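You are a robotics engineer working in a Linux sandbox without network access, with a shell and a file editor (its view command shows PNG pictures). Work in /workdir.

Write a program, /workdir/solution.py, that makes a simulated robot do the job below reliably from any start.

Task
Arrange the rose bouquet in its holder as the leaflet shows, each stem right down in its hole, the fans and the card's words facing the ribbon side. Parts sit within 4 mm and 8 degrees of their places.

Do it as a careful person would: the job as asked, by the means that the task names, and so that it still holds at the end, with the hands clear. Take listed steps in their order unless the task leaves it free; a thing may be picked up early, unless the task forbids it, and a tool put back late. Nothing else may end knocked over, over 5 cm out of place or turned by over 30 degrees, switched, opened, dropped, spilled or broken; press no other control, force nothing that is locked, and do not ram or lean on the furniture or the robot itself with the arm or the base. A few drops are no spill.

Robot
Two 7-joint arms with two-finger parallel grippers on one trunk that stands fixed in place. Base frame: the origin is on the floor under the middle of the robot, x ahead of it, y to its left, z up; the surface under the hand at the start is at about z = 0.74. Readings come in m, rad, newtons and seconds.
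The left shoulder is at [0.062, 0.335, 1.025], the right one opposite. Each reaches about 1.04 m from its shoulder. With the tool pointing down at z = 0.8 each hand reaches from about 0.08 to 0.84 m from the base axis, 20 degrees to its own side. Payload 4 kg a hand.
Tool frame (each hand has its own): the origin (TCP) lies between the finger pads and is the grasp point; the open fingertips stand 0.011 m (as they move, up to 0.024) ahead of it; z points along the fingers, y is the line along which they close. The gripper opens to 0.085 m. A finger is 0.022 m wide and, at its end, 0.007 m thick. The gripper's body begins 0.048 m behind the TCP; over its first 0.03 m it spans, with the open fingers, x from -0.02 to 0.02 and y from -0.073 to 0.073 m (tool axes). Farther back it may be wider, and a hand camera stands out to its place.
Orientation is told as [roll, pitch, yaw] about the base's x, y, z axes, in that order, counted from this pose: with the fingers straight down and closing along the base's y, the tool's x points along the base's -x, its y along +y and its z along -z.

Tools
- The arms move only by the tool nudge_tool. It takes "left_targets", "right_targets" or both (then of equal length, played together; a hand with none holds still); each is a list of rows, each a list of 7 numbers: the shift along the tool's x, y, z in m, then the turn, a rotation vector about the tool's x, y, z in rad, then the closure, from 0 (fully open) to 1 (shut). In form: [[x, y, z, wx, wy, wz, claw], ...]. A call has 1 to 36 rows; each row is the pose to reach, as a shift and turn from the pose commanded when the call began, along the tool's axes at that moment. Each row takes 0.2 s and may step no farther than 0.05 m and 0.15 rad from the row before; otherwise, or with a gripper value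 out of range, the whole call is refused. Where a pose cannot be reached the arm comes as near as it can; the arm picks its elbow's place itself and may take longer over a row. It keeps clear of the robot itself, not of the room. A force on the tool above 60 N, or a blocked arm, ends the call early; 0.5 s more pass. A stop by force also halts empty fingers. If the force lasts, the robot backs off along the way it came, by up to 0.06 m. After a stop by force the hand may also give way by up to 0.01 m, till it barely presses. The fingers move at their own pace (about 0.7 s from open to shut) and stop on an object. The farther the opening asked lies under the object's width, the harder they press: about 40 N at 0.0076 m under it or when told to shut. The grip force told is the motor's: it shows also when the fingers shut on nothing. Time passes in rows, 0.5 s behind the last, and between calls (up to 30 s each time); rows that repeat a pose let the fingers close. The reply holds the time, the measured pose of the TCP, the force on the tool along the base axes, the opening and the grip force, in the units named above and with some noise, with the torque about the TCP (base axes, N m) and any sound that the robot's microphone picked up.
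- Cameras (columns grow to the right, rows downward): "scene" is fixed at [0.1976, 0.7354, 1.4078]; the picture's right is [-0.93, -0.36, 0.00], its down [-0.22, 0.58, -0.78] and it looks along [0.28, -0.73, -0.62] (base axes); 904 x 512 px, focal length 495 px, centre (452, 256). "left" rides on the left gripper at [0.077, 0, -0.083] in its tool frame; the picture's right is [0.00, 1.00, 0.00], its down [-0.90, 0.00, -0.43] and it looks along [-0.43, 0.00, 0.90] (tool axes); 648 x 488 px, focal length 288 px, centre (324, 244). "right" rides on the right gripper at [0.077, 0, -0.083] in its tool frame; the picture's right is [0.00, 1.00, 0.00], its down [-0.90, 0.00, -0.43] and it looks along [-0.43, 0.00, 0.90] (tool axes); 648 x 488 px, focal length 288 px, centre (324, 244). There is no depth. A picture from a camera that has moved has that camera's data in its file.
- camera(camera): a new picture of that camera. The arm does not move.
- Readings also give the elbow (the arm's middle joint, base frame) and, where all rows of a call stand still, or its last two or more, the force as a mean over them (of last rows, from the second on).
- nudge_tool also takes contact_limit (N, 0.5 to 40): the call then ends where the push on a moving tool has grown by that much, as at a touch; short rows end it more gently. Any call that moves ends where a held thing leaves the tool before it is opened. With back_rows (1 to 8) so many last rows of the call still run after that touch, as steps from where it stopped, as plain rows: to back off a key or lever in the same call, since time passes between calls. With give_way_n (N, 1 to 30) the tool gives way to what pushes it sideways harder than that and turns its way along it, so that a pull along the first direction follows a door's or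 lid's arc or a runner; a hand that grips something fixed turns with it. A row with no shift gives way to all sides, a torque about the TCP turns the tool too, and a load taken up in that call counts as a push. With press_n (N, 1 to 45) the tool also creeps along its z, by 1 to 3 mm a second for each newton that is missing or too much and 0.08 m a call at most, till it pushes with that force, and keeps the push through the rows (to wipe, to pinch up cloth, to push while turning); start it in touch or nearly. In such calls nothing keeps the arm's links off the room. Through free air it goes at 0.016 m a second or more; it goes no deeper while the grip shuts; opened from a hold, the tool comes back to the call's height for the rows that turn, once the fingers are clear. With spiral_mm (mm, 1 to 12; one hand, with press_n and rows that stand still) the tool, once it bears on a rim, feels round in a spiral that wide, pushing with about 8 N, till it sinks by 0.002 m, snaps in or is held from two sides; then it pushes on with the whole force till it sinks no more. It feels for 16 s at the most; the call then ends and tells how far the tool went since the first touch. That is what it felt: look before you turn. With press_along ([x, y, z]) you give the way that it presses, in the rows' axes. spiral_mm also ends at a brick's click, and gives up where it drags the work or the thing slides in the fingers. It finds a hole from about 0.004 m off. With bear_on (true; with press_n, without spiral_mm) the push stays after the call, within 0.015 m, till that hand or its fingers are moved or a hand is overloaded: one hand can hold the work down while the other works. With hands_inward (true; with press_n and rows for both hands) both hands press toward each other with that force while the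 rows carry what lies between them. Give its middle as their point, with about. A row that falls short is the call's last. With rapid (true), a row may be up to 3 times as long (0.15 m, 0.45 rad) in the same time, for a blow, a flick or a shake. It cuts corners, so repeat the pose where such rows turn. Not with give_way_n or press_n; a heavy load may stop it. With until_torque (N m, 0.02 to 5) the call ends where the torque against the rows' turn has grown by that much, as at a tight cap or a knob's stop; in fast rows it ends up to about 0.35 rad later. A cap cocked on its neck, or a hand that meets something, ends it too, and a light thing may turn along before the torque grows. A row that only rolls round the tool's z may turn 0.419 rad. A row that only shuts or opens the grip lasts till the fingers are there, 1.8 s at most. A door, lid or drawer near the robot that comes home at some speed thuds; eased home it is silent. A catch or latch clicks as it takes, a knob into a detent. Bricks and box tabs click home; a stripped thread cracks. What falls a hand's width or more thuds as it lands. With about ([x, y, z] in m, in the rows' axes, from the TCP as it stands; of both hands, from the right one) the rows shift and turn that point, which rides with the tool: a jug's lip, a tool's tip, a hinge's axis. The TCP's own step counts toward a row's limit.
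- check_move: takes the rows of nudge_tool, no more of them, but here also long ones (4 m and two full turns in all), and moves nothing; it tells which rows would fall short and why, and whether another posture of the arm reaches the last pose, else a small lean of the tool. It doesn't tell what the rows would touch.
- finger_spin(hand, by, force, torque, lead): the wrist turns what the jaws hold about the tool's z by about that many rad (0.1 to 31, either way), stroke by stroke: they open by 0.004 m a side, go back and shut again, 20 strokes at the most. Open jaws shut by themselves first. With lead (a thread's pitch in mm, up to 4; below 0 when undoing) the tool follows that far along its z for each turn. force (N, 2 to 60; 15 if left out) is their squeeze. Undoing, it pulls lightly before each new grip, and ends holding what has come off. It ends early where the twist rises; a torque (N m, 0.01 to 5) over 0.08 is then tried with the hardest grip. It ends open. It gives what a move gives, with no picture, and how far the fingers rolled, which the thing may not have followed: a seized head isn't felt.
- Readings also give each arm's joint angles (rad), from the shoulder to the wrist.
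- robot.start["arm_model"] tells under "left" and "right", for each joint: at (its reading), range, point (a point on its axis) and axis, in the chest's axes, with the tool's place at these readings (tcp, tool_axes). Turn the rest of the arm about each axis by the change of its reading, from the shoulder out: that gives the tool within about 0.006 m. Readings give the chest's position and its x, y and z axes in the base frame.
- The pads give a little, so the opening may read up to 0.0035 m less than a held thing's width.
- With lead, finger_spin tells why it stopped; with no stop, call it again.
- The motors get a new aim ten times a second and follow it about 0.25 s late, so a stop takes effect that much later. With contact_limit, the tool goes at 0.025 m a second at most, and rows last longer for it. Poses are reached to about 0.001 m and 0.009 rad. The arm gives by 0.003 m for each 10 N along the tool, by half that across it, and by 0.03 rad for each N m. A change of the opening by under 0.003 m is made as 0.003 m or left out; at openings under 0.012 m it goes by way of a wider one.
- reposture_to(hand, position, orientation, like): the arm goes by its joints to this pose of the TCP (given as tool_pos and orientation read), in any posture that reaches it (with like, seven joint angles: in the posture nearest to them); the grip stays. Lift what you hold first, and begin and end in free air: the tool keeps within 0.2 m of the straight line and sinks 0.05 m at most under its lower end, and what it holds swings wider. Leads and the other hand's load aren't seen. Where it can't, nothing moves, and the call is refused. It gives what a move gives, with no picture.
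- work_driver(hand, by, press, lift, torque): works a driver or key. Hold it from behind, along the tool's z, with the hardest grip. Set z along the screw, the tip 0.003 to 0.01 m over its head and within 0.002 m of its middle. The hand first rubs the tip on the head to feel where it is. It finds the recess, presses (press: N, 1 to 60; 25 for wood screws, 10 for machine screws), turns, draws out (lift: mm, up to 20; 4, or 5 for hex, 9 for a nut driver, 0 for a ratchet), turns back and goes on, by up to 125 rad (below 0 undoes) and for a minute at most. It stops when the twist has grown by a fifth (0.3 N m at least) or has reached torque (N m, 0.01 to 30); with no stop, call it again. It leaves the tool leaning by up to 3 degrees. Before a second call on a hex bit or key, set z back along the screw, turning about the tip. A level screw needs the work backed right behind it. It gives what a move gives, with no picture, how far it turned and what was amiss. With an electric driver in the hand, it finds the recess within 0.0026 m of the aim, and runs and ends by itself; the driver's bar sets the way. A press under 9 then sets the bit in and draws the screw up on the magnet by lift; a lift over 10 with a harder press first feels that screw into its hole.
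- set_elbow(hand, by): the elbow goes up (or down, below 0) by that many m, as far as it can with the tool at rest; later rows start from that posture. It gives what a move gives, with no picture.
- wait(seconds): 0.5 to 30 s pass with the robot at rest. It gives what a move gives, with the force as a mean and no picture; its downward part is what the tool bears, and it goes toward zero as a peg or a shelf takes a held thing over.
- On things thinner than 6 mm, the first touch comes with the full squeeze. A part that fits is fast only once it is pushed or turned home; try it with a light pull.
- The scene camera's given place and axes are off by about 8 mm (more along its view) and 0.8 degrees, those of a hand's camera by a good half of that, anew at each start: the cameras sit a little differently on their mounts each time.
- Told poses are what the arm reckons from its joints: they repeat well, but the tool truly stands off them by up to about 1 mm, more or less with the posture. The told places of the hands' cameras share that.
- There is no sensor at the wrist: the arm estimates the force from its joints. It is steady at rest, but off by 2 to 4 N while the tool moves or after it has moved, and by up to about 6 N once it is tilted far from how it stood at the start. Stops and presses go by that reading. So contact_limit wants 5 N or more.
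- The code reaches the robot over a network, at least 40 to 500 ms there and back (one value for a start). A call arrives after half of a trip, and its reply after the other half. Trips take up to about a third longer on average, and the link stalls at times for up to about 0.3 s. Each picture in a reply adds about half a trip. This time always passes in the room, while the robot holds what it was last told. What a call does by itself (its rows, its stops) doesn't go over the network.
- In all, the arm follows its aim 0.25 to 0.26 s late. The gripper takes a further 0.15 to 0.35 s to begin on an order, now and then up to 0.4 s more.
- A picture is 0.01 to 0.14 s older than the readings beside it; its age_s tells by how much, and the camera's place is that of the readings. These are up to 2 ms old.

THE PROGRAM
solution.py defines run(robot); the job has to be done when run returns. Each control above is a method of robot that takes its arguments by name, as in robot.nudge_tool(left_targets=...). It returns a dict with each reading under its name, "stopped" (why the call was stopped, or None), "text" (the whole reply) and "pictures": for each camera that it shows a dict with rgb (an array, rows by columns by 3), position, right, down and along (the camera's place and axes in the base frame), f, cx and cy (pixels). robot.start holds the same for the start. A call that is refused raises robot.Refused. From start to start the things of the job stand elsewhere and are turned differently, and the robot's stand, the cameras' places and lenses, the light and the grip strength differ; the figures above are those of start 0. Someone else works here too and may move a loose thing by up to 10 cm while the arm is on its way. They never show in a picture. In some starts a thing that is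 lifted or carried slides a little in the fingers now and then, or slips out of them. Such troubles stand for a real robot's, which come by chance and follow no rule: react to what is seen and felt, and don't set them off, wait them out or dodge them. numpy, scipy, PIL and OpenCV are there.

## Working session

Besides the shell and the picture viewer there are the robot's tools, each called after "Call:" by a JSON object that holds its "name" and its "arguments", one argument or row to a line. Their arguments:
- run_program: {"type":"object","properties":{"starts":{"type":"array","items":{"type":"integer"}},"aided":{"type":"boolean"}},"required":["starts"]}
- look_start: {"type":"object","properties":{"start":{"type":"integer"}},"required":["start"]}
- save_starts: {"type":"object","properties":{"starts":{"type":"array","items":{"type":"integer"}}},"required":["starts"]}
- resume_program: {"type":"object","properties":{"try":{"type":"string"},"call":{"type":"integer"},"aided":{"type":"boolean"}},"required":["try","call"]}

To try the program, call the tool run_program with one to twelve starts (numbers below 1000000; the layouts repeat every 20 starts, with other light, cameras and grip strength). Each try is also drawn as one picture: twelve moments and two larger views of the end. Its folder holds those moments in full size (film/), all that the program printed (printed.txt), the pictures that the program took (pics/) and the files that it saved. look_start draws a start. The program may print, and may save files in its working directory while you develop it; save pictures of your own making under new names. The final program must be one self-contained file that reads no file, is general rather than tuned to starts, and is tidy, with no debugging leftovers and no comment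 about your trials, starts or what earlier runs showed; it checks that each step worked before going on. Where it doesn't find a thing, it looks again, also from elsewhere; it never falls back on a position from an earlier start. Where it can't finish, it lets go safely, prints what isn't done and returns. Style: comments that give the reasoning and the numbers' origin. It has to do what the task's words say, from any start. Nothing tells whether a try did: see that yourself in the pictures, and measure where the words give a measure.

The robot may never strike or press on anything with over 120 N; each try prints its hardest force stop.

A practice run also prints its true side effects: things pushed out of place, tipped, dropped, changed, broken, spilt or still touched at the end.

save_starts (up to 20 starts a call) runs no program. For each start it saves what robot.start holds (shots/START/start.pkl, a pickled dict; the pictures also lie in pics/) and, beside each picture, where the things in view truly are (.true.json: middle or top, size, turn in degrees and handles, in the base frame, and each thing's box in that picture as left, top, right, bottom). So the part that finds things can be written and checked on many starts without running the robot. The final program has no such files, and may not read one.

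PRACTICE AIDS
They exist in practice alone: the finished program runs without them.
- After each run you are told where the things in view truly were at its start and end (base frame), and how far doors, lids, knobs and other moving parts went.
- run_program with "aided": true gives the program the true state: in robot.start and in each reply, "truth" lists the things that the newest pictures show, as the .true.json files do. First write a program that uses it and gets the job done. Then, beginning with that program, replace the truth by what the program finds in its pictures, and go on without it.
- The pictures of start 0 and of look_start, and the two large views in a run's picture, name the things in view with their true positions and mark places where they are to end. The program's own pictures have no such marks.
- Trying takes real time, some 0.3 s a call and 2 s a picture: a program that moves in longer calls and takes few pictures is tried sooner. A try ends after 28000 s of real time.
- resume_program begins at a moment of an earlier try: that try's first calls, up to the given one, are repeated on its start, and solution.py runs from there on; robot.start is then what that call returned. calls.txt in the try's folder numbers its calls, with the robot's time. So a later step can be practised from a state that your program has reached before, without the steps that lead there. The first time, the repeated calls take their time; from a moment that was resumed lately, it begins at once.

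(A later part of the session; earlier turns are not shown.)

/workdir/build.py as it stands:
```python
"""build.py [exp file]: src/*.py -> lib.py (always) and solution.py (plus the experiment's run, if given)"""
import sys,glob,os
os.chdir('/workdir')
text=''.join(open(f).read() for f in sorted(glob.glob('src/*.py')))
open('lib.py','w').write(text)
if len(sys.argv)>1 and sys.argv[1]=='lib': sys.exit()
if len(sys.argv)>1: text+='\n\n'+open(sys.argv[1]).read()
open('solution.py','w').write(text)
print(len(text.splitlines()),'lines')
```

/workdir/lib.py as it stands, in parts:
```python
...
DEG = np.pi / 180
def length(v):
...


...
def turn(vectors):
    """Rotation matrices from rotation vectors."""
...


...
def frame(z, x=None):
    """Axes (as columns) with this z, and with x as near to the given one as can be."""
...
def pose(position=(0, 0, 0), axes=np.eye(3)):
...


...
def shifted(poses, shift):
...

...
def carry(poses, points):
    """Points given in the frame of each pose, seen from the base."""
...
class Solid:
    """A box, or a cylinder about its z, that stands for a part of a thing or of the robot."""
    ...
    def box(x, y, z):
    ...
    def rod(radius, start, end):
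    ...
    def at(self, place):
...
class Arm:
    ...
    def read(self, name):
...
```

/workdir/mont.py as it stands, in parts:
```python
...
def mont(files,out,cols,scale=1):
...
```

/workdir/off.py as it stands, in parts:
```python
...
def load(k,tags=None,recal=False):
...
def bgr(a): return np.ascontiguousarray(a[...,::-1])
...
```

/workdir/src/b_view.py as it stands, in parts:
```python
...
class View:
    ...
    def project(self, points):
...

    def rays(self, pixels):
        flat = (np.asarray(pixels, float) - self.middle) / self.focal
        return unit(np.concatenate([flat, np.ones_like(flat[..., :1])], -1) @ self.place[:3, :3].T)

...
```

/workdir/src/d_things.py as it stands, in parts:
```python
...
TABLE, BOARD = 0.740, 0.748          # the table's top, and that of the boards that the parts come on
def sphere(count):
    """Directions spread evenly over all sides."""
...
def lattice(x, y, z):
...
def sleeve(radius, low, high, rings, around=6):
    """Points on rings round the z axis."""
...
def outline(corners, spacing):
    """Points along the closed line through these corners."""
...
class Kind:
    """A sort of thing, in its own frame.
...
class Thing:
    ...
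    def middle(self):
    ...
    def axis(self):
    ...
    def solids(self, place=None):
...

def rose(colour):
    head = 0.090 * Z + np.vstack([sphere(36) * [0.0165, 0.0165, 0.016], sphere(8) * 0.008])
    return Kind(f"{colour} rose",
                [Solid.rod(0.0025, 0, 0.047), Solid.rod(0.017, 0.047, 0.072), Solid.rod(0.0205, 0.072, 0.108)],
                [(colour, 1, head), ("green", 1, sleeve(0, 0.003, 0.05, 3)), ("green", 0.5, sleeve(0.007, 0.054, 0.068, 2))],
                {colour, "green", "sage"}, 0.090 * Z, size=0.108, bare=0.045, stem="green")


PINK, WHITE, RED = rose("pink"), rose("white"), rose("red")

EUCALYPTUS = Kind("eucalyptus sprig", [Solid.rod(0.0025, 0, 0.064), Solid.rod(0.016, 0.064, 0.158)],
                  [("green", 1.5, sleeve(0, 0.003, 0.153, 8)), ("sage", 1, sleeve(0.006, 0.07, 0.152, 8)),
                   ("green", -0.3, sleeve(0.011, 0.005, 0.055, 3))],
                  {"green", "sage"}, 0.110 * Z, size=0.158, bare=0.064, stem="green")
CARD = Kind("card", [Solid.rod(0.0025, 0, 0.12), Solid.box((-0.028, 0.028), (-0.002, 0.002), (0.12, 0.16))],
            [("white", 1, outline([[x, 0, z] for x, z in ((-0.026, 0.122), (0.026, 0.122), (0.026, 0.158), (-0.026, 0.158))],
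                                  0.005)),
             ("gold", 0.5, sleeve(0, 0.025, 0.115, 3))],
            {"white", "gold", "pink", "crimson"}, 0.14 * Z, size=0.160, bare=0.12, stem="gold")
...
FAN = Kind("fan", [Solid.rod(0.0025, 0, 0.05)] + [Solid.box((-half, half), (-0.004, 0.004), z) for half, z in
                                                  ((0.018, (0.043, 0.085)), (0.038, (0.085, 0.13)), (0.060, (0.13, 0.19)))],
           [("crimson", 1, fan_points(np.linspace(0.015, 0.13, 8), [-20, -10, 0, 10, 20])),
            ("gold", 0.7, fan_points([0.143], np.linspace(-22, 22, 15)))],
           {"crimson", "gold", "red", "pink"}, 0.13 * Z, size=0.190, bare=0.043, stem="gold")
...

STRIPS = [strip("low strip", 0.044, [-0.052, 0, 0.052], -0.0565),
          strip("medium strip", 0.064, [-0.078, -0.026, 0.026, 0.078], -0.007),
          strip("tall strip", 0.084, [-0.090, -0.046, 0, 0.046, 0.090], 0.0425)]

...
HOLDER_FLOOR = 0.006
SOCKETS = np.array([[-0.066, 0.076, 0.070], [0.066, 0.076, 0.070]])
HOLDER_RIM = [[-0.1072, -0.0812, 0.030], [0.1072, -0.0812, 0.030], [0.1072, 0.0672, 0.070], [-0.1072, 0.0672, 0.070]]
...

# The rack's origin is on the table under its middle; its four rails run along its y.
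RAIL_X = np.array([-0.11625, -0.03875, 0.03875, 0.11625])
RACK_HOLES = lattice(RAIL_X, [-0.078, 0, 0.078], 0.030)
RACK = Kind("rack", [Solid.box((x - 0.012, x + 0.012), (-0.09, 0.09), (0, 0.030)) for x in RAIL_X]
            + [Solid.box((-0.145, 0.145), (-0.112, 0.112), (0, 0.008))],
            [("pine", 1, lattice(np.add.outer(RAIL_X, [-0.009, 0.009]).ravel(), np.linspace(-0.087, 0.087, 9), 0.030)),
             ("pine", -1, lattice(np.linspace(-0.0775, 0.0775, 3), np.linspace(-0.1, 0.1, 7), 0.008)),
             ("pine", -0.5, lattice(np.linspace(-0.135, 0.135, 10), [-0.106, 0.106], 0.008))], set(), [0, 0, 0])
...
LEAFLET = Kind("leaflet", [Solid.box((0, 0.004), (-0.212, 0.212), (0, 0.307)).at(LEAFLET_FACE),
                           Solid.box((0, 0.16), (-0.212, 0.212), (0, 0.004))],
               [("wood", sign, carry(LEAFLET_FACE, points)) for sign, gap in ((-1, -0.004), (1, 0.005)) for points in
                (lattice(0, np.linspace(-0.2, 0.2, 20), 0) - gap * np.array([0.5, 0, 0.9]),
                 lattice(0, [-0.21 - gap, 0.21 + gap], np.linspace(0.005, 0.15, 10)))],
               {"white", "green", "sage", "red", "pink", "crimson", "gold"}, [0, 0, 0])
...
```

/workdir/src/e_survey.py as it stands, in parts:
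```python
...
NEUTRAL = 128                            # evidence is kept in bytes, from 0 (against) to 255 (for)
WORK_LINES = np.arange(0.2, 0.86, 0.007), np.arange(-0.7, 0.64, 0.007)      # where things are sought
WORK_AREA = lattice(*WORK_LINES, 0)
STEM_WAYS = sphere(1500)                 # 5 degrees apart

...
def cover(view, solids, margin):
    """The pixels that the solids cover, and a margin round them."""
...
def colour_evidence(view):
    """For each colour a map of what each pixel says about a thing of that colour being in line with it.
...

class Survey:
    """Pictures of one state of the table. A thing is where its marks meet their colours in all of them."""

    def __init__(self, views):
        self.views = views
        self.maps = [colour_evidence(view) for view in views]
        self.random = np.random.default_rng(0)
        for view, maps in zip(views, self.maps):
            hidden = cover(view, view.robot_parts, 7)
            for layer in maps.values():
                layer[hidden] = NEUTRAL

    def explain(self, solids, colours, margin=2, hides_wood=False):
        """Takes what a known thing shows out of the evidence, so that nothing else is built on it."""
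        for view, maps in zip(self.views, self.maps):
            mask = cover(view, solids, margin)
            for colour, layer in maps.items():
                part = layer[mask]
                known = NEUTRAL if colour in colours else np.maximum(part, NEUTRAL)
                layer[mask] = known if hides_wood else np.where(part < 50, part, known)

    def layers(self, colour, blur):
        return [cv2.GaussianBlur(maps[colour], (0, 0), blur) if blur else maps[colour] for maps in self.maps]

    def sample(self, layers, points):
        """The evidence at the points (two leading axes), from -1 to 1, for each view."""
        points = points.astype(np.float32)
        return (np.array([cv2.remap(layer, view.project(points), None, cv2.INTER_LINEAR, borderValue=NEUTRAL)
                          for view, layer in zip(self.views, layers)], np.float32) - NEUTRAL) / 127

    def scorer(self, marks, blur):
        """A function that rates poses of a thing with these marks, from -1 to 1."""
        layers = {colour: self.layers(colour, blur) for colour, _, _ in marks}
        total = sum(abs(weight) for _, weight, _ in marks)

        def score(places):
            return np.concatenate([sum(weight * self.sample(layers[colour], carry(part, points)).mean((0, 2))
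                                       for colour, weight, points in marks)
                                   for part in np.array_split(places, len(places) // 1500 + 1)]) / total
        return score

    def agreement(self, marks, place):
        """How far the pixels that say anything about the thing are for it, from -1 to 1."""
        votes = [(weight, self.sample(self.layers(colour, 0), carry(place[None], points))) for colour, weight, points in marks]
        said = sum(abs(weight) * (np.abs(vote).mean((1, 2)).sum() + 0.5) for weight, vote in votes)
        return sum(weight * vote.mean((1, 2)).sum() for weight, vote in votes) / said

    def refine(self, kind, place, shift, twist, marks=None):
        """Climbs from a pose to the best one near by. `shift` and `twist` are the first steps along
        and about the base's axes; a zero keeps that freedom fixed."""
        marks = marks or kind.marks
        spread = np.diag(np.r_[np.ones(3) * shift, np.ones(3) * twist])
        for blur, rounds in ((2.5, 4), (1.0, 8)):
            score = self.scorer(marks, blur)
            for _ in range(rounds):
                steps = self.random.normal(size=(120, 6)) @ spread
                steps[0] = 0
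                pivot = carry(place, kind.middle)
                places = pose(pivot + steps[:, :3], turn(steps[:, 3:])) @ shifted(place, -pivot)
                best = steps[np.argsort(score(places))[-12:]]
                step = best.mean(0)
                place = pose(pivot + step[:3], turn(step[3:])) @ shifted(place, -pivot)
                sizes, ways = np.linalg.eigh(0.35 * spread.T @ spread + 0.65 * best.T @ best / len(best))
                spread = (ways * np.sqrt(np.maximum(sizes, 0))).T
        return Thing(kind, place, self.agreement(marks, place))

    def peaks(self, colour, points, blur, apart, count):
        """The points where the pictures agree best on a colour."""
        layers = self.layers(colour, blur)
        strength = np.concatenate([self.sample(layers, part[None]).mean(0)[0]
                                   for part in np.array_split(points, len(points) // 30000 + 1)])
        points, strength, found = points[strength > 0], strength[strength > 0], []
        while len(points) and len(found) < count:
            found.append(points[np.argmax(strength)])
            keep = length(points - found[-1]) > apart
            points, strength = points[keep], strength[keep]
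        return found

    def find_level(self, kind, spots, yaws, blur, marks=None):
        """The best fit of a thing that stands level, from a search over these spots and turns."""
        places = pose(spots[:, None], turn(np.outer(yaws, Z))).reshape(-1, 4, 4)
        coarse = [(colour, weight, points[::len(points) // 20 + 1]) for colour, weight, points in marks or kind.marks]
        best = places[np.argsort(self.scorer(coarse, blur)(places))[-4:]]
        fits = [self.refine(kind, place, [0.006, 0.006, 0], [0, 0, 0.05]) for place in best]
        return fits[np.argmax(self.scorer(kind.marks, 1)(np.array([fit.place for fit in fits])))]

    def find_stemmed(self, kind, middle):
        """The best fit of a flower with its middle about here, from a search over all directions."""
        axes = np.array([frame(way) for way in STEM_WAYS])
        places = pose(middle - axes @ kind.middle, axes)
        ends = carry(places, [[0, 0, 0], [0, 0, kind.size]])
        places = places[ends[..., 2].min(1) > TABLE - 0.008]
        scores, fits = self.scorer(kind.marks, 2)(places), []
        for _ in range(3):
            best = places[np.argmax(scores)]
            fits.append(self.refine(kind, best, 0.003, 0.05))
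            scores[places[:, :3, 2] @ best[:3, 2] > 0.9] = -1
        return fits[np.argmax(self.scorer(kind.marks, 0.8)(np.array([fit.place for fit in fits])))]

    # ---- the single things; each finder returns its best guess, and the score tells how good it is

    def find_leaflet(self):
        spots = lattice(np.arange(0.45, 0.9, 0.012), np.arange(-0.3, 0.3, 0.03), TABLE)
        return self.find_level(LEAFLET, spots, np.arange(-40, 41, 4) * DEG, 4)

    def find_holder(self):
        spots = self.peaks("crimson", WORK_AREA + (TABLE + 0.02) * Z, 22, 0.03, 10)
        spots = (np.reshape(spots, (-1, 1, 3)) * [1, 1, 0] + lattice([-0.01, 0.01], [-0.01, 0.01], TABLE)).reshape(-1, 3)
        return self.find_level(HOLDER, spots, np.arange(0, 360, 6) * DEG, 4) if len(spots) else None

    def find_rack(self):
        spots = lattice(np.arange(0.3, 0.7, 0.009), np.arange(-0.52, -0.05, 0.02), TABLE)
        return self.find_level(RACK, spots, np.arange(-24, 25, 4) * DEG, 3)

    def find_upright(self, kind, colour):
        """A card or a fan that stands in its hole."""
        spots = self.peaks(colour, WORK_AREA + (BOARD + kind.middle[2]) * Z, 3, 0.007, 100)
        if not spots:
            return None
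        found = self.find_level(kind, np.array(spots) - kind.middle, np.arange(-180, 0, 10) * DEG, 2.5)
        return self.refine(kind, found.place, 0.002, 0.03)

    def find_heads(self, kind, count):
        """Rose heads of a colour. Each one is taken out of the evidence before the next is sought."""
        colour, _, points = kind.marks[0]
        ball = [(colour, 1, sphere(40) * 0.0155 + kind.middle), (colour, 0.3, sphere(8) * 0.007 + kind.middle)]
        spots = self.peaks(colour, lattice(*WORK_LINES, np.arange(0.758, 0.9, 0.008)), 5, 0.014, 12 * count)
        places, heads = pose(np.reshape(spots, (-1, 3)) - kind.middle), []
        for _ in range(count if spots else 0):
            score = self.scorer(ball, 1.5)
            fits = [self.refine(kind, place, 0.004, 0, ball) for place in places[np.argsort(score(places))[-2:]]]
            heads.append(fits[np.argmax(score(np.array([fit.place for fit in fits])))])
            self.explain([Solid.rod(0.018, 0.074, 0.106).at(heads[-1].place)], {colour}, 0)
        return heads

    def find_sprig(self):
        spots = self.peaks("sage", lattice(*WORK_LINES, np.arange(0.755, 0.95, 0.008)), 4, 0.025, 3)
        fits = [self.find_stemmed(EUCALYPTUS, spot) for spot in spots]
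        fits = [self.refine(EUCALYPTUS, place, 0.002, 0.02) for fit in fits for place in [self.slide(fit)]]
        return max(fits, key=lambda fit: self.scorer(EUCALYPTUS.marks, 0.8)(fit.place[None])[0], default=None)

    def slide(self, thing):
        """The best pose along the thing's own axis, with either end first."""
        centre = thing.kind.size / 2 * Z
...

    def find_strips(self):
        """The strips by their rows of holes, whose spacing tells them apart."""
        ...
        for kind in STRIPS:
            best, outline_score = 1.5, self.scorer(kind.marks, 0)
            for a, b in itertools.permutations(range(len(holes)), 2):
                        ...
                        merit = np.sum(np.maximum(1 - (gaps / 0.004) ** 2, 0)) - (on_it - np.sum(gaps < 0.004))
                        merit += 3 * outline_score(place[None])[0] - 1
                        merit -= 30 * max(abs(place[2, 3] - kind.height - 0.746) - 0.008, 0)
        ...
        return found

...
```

```bash
cd /workdir && python3 - <<'E'
s=open('src/d_things.py').read()
a=s.index('def rose(colour):'); b=s.index('PINK, WHITE, RED')
s=s[:a]+'''def rose(colour):
    head = np.vstack([sleeve(radius, s, s, 1, 9) @ turn(100 * s * Z) for s, radius in
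                      ((0.080, 0.011), (0.086, 0.0155), (0.093, 0.0175), (0.100, 0.018), (0.106, 0.0145), (0.094, 0.007))])
    return Kind(f"{colour} rose",
                [Solid.rod(0.0025, 0, 0.047), Solid.rod(0.015, 0.047, 0.076), Solid.rod(0.0205, 0.076, 0.108)],
                [(colour, 1, head), ("green", 1, sleeve(0, 0.004, 0.05, 3)), ("green", 0.5, sleeve(0.006, 0.054, 0.070, 2))],
                {colour, "green", "sage"}, 0.094 * Z, size=0.108, bare=0.045, stem="green")


'''+s[b:]
s=s.replace("[-0.052, 0, 0.052], -0.0565)","[-0.052, 0, 0.052], -0.057)").replace("0.078], -0.007)","0.078], -0.008)").replace("0.090], 0.0425)","0.090], 0.041)")
a=s.index('SOCKETS = '); b=s.index("# The rack's origin")
s=s[:a]+'''SOCKETS = np.array([[-0.066, 0.075, 0.070], [0.066, 0.075, 0.070]])


def holder_rim(out, down=0.0):
    """Points this far outside the inner edge of the holder's gold rim."""
    x, front, back = 0.1045 + out, -0.0792 - out, 0.0632 + out
    return outline([[-x, front, 0.0305], [x, front, 0.0305], [x, back, 0.0685], [-x, back, 0.0685]], 0.012) - down * Z


HOLDER = Kind("holder",
              [Solid.box((-0.1085, 0.1085), y, (0, top)) for y, top in
               (((-0.090, -0.045), 0.040), ((-0.045, -0.007), 0.050), ((-0.007, 0.031), 0.060), ((0.031, 0.068), 0.070))]
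              + [Solid.rod(0.008, socket * [1, 1, 0.3], socket) for socket in SOCKETS],
              [("crimson", 1, holder_rim(-0.0014)), ("crimson", -1, holder_rim(0.0014)), ("gold", 0.4, holder_rim(0.0018)),
               ("crimson", 0.4, holder_rim(-0.003, 0.012)), ("crimson", -0.3, holder_rim(0.008, -0.003)),
               ("gold", 0.1, np.vstack([sleeve(0.0055, 0, 0, 1) + socket for socket in SOCKETS]))],
              {"crimson", "gold", "red", "pink", "white"}, [0, 0, 0.04])

'''+s[b:]
open('src/d_things.py','w').write(s)

s=open('src/e_survey.py').read()
a=s.index('class Survey:'); b=s.index('    def find_strips')
s=s[:a]+'''class Survey:
    """Pictures of one state of the table. A thing is where its marks meet their colours in all of them."""

    def __init__(self, views):
        self.views = views
        self.maps = [colour_evidence(view) for view in views]
        self.blurred = {}
        self.random = np.random.default_rng(0)
        for view, maps in zip(views, self.maps):
            hidden = cover(view, view.robot_parts, 7)
            for layer in maps.values():
                layer[hidden] = NEUTRAL

    def explain(self, solids, colours, margin=2, hides_wood=False):
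        """Takes what a known thing shows out of the evidence, so that nothing else is built on it."""
        self.blurred = {}
        for view, maps in zip(self.views, self.maps):
            mask = np.flatnonzero(cover(view, solids, margin))
            for colour, layer in maps.items():
                part = layer.flat[mask]
                known = NEUTRAL if colour in colours else np.maximum(part, NEUTRAL)
                layer.flat[mask] = known if hides_wood else np.where(part < 50, part, known)

    def sample(self, colour, blur, points):
        """The evidence at the points (two leading axes), from -1 to 1, for each view that has them in it."""
        points, votes = points.astype(np.float32), [np.full(points.shape[:2], NEUTRAL, np.uint8)]
        probes = points.reshape(-1, 3)[::points.size // 150 + 1]
        for number, view in enumerate(self.views):
            if view.shows(probes).any():
                if (number, colour, blur) not in self.blurred:
                    layer = self.maps[number][colour]
                    self.blurred[number, colour, blur] = cv2.GaussianBlur(layer, (0, 0), blur) if blur else layer
                votes.append(cv2.remap(self.blurred[number, colour, blur], view.project(points), None,
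                                       cv2.INTER_LINEAR, borderValue=NEUTRAL))
        return (np.array(votes, np.float32) - NEUTRAL) / 127

    def rate(self, marks, blur, places):
        """How well each pose suits a thing with these marks: the sum of the views' votes."""
        total = sum(abs(weight) for _, weight, _ in marks)
        return np.concatenate([sum(weight * self.sample(colour, blur, carry(part, points)).mean(2).sum(0)
                                   for colour, weight, points in marks)
                               for part in np.array_split(places, len(places) // 1500 + 1)]) / total

    def agreement(self, marks, place):
        """How far the pixels that say anything about the thing are for it, from -1 to 1."""
        votes = [(weight, self.sample(colour, 0, carry(place[None], points))) for colour, weight, points in marks]
        said = sum(abs(weight) * (np.abs(vote).mean((1, 2)).sum() + 0.3) for weight, vote in votes)
        return sum(weight * vote.mean((1, 2)).sum() for weight, vote in votes) / said

    def refine(self, kind, place, shift, twist, marks=None):
        """Climbs from a pose to the best one near by. `shift` and `twist` are the first steps along
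        and about the base's axes; a zero keeps that freedom fixed."""
        marks = marks or kind.marks
        spread = np.diag(np.r_[np.ones(3) * shift, np.ones(3) * twist])
        for blur in [2.5] * 4 + [1] * 7:
            steps = self.random.normal(size=(100, 6)) @ spread
            steps[0] = 0
            pivot = carry(place, kind.middle)
            places = pose(pivot + steps[:, :3], turn(steps[:, 3:])) @ shifted(place, -pivot)
            best = steps[np.argsort(self.rate(marks, blur, places))[-12:]]
            step = best.mean(0)
            place = pose(pivot + step[:3], turn(step[3:])) @ shifted(place, -pivot)
            sizes, ways = np.linalg.eigh(0.35 * spread.T @ spread + 0.65 * best.T @ best / len(best))
            spread = (ways * np.sqrt(np.maximum(sizes, 0))).T
        return Thing(kind, place, self.agreement(marks, place))

    def best_of(self, fits, marks=None):
        if not fits:
            return None
        return fits[np.argmax(self.rate(marks or fits[0].kind.marks, 1, np.array([fit.place for fit in fits])))]

    def peaks(self, colour, points, blur, apart, count):
        """The points where the pictures agree best on a colour."""
        strength = np.concatenate([self.sample(colour, blur, part[None]).sum(0)[0]
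                                   for part in np.array_split(points, len(points) // 20000 + 1)])
        points, strength, found = points[strength > 0], strength[strength > 0], []
        while len(points) and len(found) < count:
            found.append(points[np.argmax(strength)])
            keep = length(points - found[-1]) > apart
            points, strength = points[keep], strength[keep]
        return np.reshape(found, (-1, 3))

    def find_level(self, kind, spots, yaws, blur):
        """The best fit of a thing that stands level, from a search over these spots and turns."""
        if not len(spots):
            return None
        places = pose(spots[:, None], turn(np.outer(yaws, Z))).reshape(-1, 4, 4)
        coarse = [(colour, weight, points[::len(points) // 20 + 1]) for colour, weight, points in kind.marks]
        best = places[np.argsort(self.rate(coarse, blur, places))[-4:]]
        return self.best_of([self.refine(kind, place, [0.006, 0.006, 0], [0, 0, 0.05]) for place in best])

    def directions(self, kind, middle, marks):
        """The poses of a flower with its middle here, in all directions that the table leaves, and their rating."""
        places = pose(middle - STEM_AXES @ kind.middle, STEM_AXES)
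        places = places[carry(places, [[0, 0, 0], [0, 0, kind.size]])[..., 2].min(1) > TABLE - 0.006]
        return places, self.rate(marks, 1.5, places)

    # ---- the single things; each finder returns its best guess, and the score tells how good it is

    def find_leaflet(self):
        spots = lattice(np.arange(0.45, 0.9, 0.012), np.arange(-0.3, 0.3, 0.03), TABLE)
        return self.find_level(LEAFLET, spots, np.arange(-40, 41, 4) * DEG, 4)

    def find_holder(self):
        spots = self.peaks("crimson", WORK_AREA + (TABLE + 0.02) * Z, 22, 0.03, 10)
        spots = (spots[:, None] * [1, 1, 0] + lattice([-0.01, 0.01], [-0.01, 0.01], TABLE)).reshape(-1, 3)
        return self.find_level(HOLDER, spots, np.arange(0, 360, 6) * DEG, 4)

    def find_rack(self):
        spots = lattice(np.arange(0.3, 0.7, 0.009), np.arange(-0.52, -0.05, 0.02), TABLE)
        return self.find_level(RACK, spots, np.arange(-24, 25, 4) * DEG, 3)

    def find_upright(self, kind, colour):
        """A card or a fan that stands in its hole."""
        spots = self.peaks(colour, WORK_AREA + (BOARD + kind.middle[2]) * Z, 3, 0.007, 100)
        found = self.find_level(kind, spots - kind.middle, np.arange(-180, 0, 10) * DEG, 2.5)
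        return found and self.refine(kind, found.place, 0.002, 0.03)

    def find_heads(self, kind, count):
        """Rose heads of a colour. Each one is taken out of the evidence before the next is sought."""
        colour = kind.marks[0][0]
        ball = [(colour, 1, sphere(40) * 0.0165 + kind.middle), (colour, 0.3, sphere(8) * 0.007 + kind.middle)]
        spots = self.peaks(colour, lattice(*WORK_LINES, np.arange(0.758, 0.92, 0.009)), 5, 0.014, 12 * count)
        places, heads = pose(spots - kind.middle), []
        for _ in range(min(count, len(spots))):
            best = places[np.argsort(self.rate(ball, 1, places))[-2:]]
            heads.append(self.best_of([self.refine(kind, place, 0.004, 0, ball) for place in best], ball))
            self.explain([Solid.rod(0.0195, 0.078, 0.110).at(heads[-1].place)], {colour}, 0)
        return heads

    def find_stems(self, heads, sockets):
        """Gives each head its stem. The clearest stem is settled first and is then no other's."""
        roses = []
        while heads:
            guesses = []
            for head in heads:
                places, ratings = self.directions(head.kind, head.middle, head.kind.marks[1:])
                # A rose that stands in a hole hides most of its own stem.
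                ratings += 2 * (length(places[:, None, :3, 3] - sockets).min(1) < 0.008) * (places[:, 2, 2] > 0.95)
                guesses.append((ratings.max(), places[np.argmax(ratings)]))
            order = np.argsort([-rating for rating, _ in guesses])
            settled = []
            for n in order:
                if all(length(heads[n].middle - heads[k].middle) > 0.12 for k in order[:list(order).index(n)]):
                    rose = self.refine(heads[n].kind, guesses[n][1], 0, 0.03, heads[n].kind.marks[1:])
                    roses.append(Thing(rose.kind, rose.place, heads[n].score))
                    settled.append(n)
            self.explain([solid for rose in roses[-len(settled):] for solid in rose.solids()[:2]], {"green", "sage"}, 0)
            heads = [head for n, head in enumerate(heads) if n not in settled]
        return roses

    def find_sprig(self):
        fits = []
        for spot in self.peaks("sage", lattice(*WORK_LINES, np.arange(0.755, 0.95, 0.009)), 4, 0.025, 4):
            places, ratings = self.directions(EUCALYPTUS, spot, EUCALYPTUS.marks)
            fit = self.refine(EUCALYPTUS, places[np.argmax(ratings)], 0.003, 0.05)
            fits.append(self.refine(EUCALYPTUS, self.slide(fit), 0.002, 0.02))
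        return self.best_of(fits)

    def slide(self, thing):
        """The best pose along the thing's own axis, with either end first."""
        flips = [thing.place, thing.place @ pose(thing.kind.size * Z, turn(np.pi * X))]
        places = np.vstack([flip @ pose(np.outer(np.arange(-0.09, 0.09, 0.003), Z)) for flip in flips])
        return places[np.argmax(self.rate(thing.kind.marks, 1.5, places))]

'''+s[b:]
s=s.replace("best, outline_score = 1.5, self.scorer(kind.marks, 0)","best = 1.5").replace("3 * outline_score(place[None])[0] - 1","3 * self.agreement(kind.marks, place) - 2")
s=s.replace("STEM_WAYS = sphere(1500)                 # 5 degrees apart","STEM_AXES = np.array([frame(way) for way in sphere(1500)])      # 5 degrees apart")
open('src/e_survey.py','w').write(s)
s=open('src/b_view.py').read()
s=s.replace('''    def rays(self, pixels):''','''    def shows(self, points):
        return (np.abs(self.project(points) - self.middle) < self.middle).all(-1)

    def rays(self, pixels):''')
open('src/b_view.py','w').write(s)
E
cat > t2.py <<'E'
from off import *
ks=[int(a) for a in sys.argv[1:]]
for k in ks:
    cell,V,T=load(k); t0=time.process_time()
    S=Survey(V['R']+V['L']); tt=[time.process_time()-t0]
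    def tick(): tt.append(time.process_time()-t0-sum(tt))
    leaf=S.find_leaflet(); S.explain(leaf.solids(),LEAFLET.colours,3,True); tick()
    H=S.find_holder(); S.explain(H.solids(),HOLDER.colours); tick()
    rack=S.find_rack(); tick()
    st=S.find_strips()
    for t in st.values(): S.explain(t.solids(),t.kind.colours)
    tick()
    fans=[]
    for _ in range(2):
        f=S.find_upright(FAN,'crimson'); fans.append(f); S.explain(f.solids(),FAN.colours)
    card=S.find_upright(CARD,'white'); S.explain(card.solids(),CARD.colours); tick()
    heads=S.find_heads(RED,4)+S.find_heads(PINK,2)+S.find_heads(WHITE,3); tick()
    sp=[]
    for _ in range(2):
        f=S.find_sprig(); sp.append(f); S.explain(f.solids(),f.kind.colours,0)
    tick()
    roses=S.find_stems(heads,carry(rack.place,RACK_HOLES)-0.022*Z); tick()
    out=[]
    for t in [H]+list(st.values())+[card]+sp+roses:
        nm=t.kind.name.split(); key={'holder':'holder','rose':'rose','strip':nm[0],'card':'card','sprig':'euc'}[nm[-1]]
        c=carry(t.place,{'holder':0.035}.get(key,-t.kind.height/2 if nm[-1]=='strip' else getattr(t.kind,'size',0)/2)*Z)
        tr=min([x for x in T if key in x['name']],key=lambda x:length(c-x['centre']),default=None)
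        if tr is None: continue
        e=length(c-tr['centre'])*1000; dt=np.arccos(t.axis[2])/DEG-tr['tilt']
        out.append(f"{'**' if e>6 or abs(dt)>8 else ''}{nm[0][:3]}{tr['tilt']}:{e:.1f}/{dt:.0f}/{t.score:.2f}")
    print(k,' '.join(out),'fans',[(f.place[:3,3].round(3).tolist(),round(float(f.score),2)) for f in fans],f'leaf {leaf.score:.2f} rack {rack.score:.2f}',np.round(tt,1).tolist())
    pickle.dump([(t.kind.name,t.place,t.score) for t in [leaf,H,rack]+list(st.values())+fans+[card]+sp+roses],open(f'tmp/found{k}.pkl','wb'))
E
(python3 t2.py 20 21 22 23 24 > tmp/o1.txt 2>&1 &  sleep 1; python3 t2.py 25 26 27 28 29 > tmp/o2.txt 2>&1; wait); cat tmp/o1.txt tmp/o2.txt
```

```text
20 hol0:0.5/0/0.54 low0:1.7/0/1.27 med0:1.2/0/1.20 tal0:1.3/0/1.12 **car3:353.1/31/0.74 euc101:1.3/1/0.77 **euc5:10.2/5/0.67 red79:2.1/-1/0.84 red84:1.3/-1/0.87 red83:1.5/-0/0.96 **whi2:206.8/154/0.70 **whi2:7.0/11/0.89 red2:2.2/0/0.97 whi2:4.2/1/0.85 **pin2:8.6/12/0.93 pin2:5.4/6/0.94 fans [([0.576, 0.322, 0.75], 0.68), ([0.612, 0.216, 0.751], 0.67)] leaf 0.71 rack 0.79 [0.6, 0.8, 1.8, 0.6, 0.4, 0.8, 1.4, 1.9, 0.8]
21 hol0:1.7/0/0.55 low0:0.9/0/1.29 med0:1.0/0/1.21 tal0:1.3/0/1.14 **car2:350.0/49/0.81 euc92:2.4/1/0.66 euc92:1.8/3/0.43 pin86:1.6/-2/0.95 red88:2.4/-2/0.74 whi87:5.1/-4/0.97 red74:1.6/-0/0.94 whi111:3.0/-2/0.96 **red3:7.9/5/0.96 **whi86:72.3/73/0.91 **red5:15.7/19/0.97 pin2:5.6/5/0.91 fans [([0.608, 0.249, 0.751], 0.76), ([0.62, 0.141, 0.751], 0.49)] leaf 0.84 rack 0.85 [0.6, 0.7, 1.7, 0.6, 0.4, 0.9, 1.4, 1.2, 0.6]
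22 hol0:0.9/0/0.52 low0:1.0/0/1.28 med0:0.8/0/1.19 tal0:0.9/0/1.11 **car2:971.9/47/0.25 **euc113:6.6/1/0.82 euc88:2.2/0/0.65 whi84:2.2/-3/0.83 red83:2.7/-2/0.88 red85:1.9/-2/0.88 **whi2:7.4/11/0.91 **pin98:254.6/2/0.50 pin98:4.0/1/0.48 **red2:6.8/6/0.92 whi2:3.3/-0/0.85 **red2:8.4/6/0.96 fans [([0.609, 0.209, 0.751], 0.49), ([0.339, -0.339, 0.763], 0.11)] leaf 0.76 rack 0.78 [0.6, 0.8, 1.7, 0.6, 0.4, 0.8, 1.4, 1.5, 0.6]
Traceback (most recent call last):
  File "/workdir/t2.py", line 20, in <module>
    f=S.find_sprig(); sp.append(f); S.explain(f.solids(),f.kind.colours,0)
                                              ^^^^^^^^
AttributeError: 'NoneType' object has no attribute 'solids'
25 hol0:1.6/0/0.57 low0:1.6/0/1.29 med0:1.4/0/1.21 tal4:0.7/0/0.90 **car3:380.0/28/0.39 euc93:1.1/0/0.77 **euc3:7.9/0/0.51 red85:2.4/-3/0.83 red83:2.6/-4/0.91 pin85:2.7/-1/0.90 **whi2:7.8/8/0.92 red4:2.6/1/0.97 **whi2:15.7/18/0.88 **whi2:59.3/91/0.91 red2:2.1/1/0.97 **pin2:59.5/97/0.95 fans [([0.572, 0.388, 0.751], 0.61), ([0.599, 0.28, 0.751], 0.64)] leaf 0.79 rack 0.78 [0.6, 0.7, 1.7, 0.7, 0.4, 0.8, 1.5, 2.0, 1.0]
26 hol0:0.3/0/0.60 low0:1.2/0/1.30 med0:1.0/0/1.23 tal0:0.7/0/1.15 **car2:355.2/11/0.49 **euc92:50.8/-16/0.59 euc92:2.7/2/0.77 whi89:4.7/-7/0.96 red100:3.3/0/0.67 pin89:1.7/2/0.73 red83:1.4/-3/0.94 whi88:4.5/-5/0.95 red2:3.0/0/0.96 red2:5.7/4/0.96 whi2:2.1/-0/0.94 pin2:3.0/3/0.96 fans [([0.623, 0.242, 0.751], 0.77), ([0.648, 0.137, 0.75], 0.71)] leaf 0.63 rack 0.85 [0.7, 0.7, 1.7, 0.6, 0.4, 0.9, 1.4, 1.7, 0.8]
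27 hol0:1.2/0/0.47 low0:0.5/0/1.26 med0:0.6/0/1.14 tal0:1.2/0/1.09 **car3:410.3/20/0.70 **euc101:6.7/3/0.69 euc85:1.3/-2/0.49 **red170:7.9/-1/0.47 red105:4.2/-1/0.63 red2:5.9/5/0.93 **whi2:136.0/115/0.95 pin96:3.0/-3/0.78 pin83:2.8/-1/0.90 **whi4:7.7/9/0.84 **red5:19.7/30/0.96 **whi4:59.7/92/0.87 fans [([0.553, 0.243, 0.751], 0.69), ([0.586, 0.137, 0.752], 0.64)] leaf 0.77 rack 0.76 [0.6, 0.8, 1.7, 0.6, 0.4, 0.8, 1.4, 1.7, 0.8]
28 hol0:0.7/0/0.57 low0:1.3/0/1.29 med0:1.1/0/1.19 tal0:1.1/0/1.10 **car2:410.7/12/0.60 **euc2:12.0/-0/0.61 **euc2:11.0/1/0.60 **red148:9.3/-1/0.55 whi85:1.7/-3/0.93 pin83:4.4/-4/0.94 **whi2:7.3/8/0.95 red2:0.6/1/0.93 **red148:11.3/-131/0.95 pin2:2.0/-0/0.94 **red2:7.0/6/0.96 **whi2:14.0/19/0.87 fans [([0.594, 0.291, 0.752], 0.74), ([0.555, 0.393, 0.751], 0.6)] leaf 0.75 rack 0.82 [0.6, 0.7, 1.5, 0.6, 0.4, 0.7, 1.3, 1.8, 0.8]
Traceback (most recent call last):
  File "/workdir/t2.py", line 22, in <module>
    roses=S.find_stems(heads,carry(rack.place,RACK_HOLES)-0.022*Z); tick()
  File "/workdir/lib.py", line 865, in find_stems
    guesses.append((ratings.max(), places[np.argmax(ratings)]))
                    ~~~~~~~~~~~^^
ValueError: zero-size array to reduction operation maximum which has no identity
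```

```bash
cd /workdir && cat > t1.py <<'E'
from off import *
ims=[]
for k,i in ((23,1),(25,7),(22,3)):
    cell,V,T=load(k); v=V['R'][i]
    m=Survey([v]).maps[0]
    ims+=[bgr(v.rgb),np.dstack([m['white'],m['gold'],m['pink']]),np.dstack([m['sage'],m['green'],m['red']])]
mont(ims,'tmp/a.png',3,0.95)
for k in (20,21,25,26,27,28):
    print(k,[(n,carry(p,CARD.middle).round(3).tolist()) for n,p,s in pickle.load(open(f'tmp/found{k}.pkl','rb')) if n=='card'])
E
python3 t1.py
```

```text
20 [('card', [0.246, -0.237, 0.887])]
21 [('card', [0.286, -0.393, 0.876])]
25 [('card', [0.233, -0.417, 0.891])]
26 [('card', [0.282, -0.399, 0.888])]
27 [('card', [0.191, -0.36, 0.894])]
28 [('card', [0.193, -0.337, 0.88])]
```

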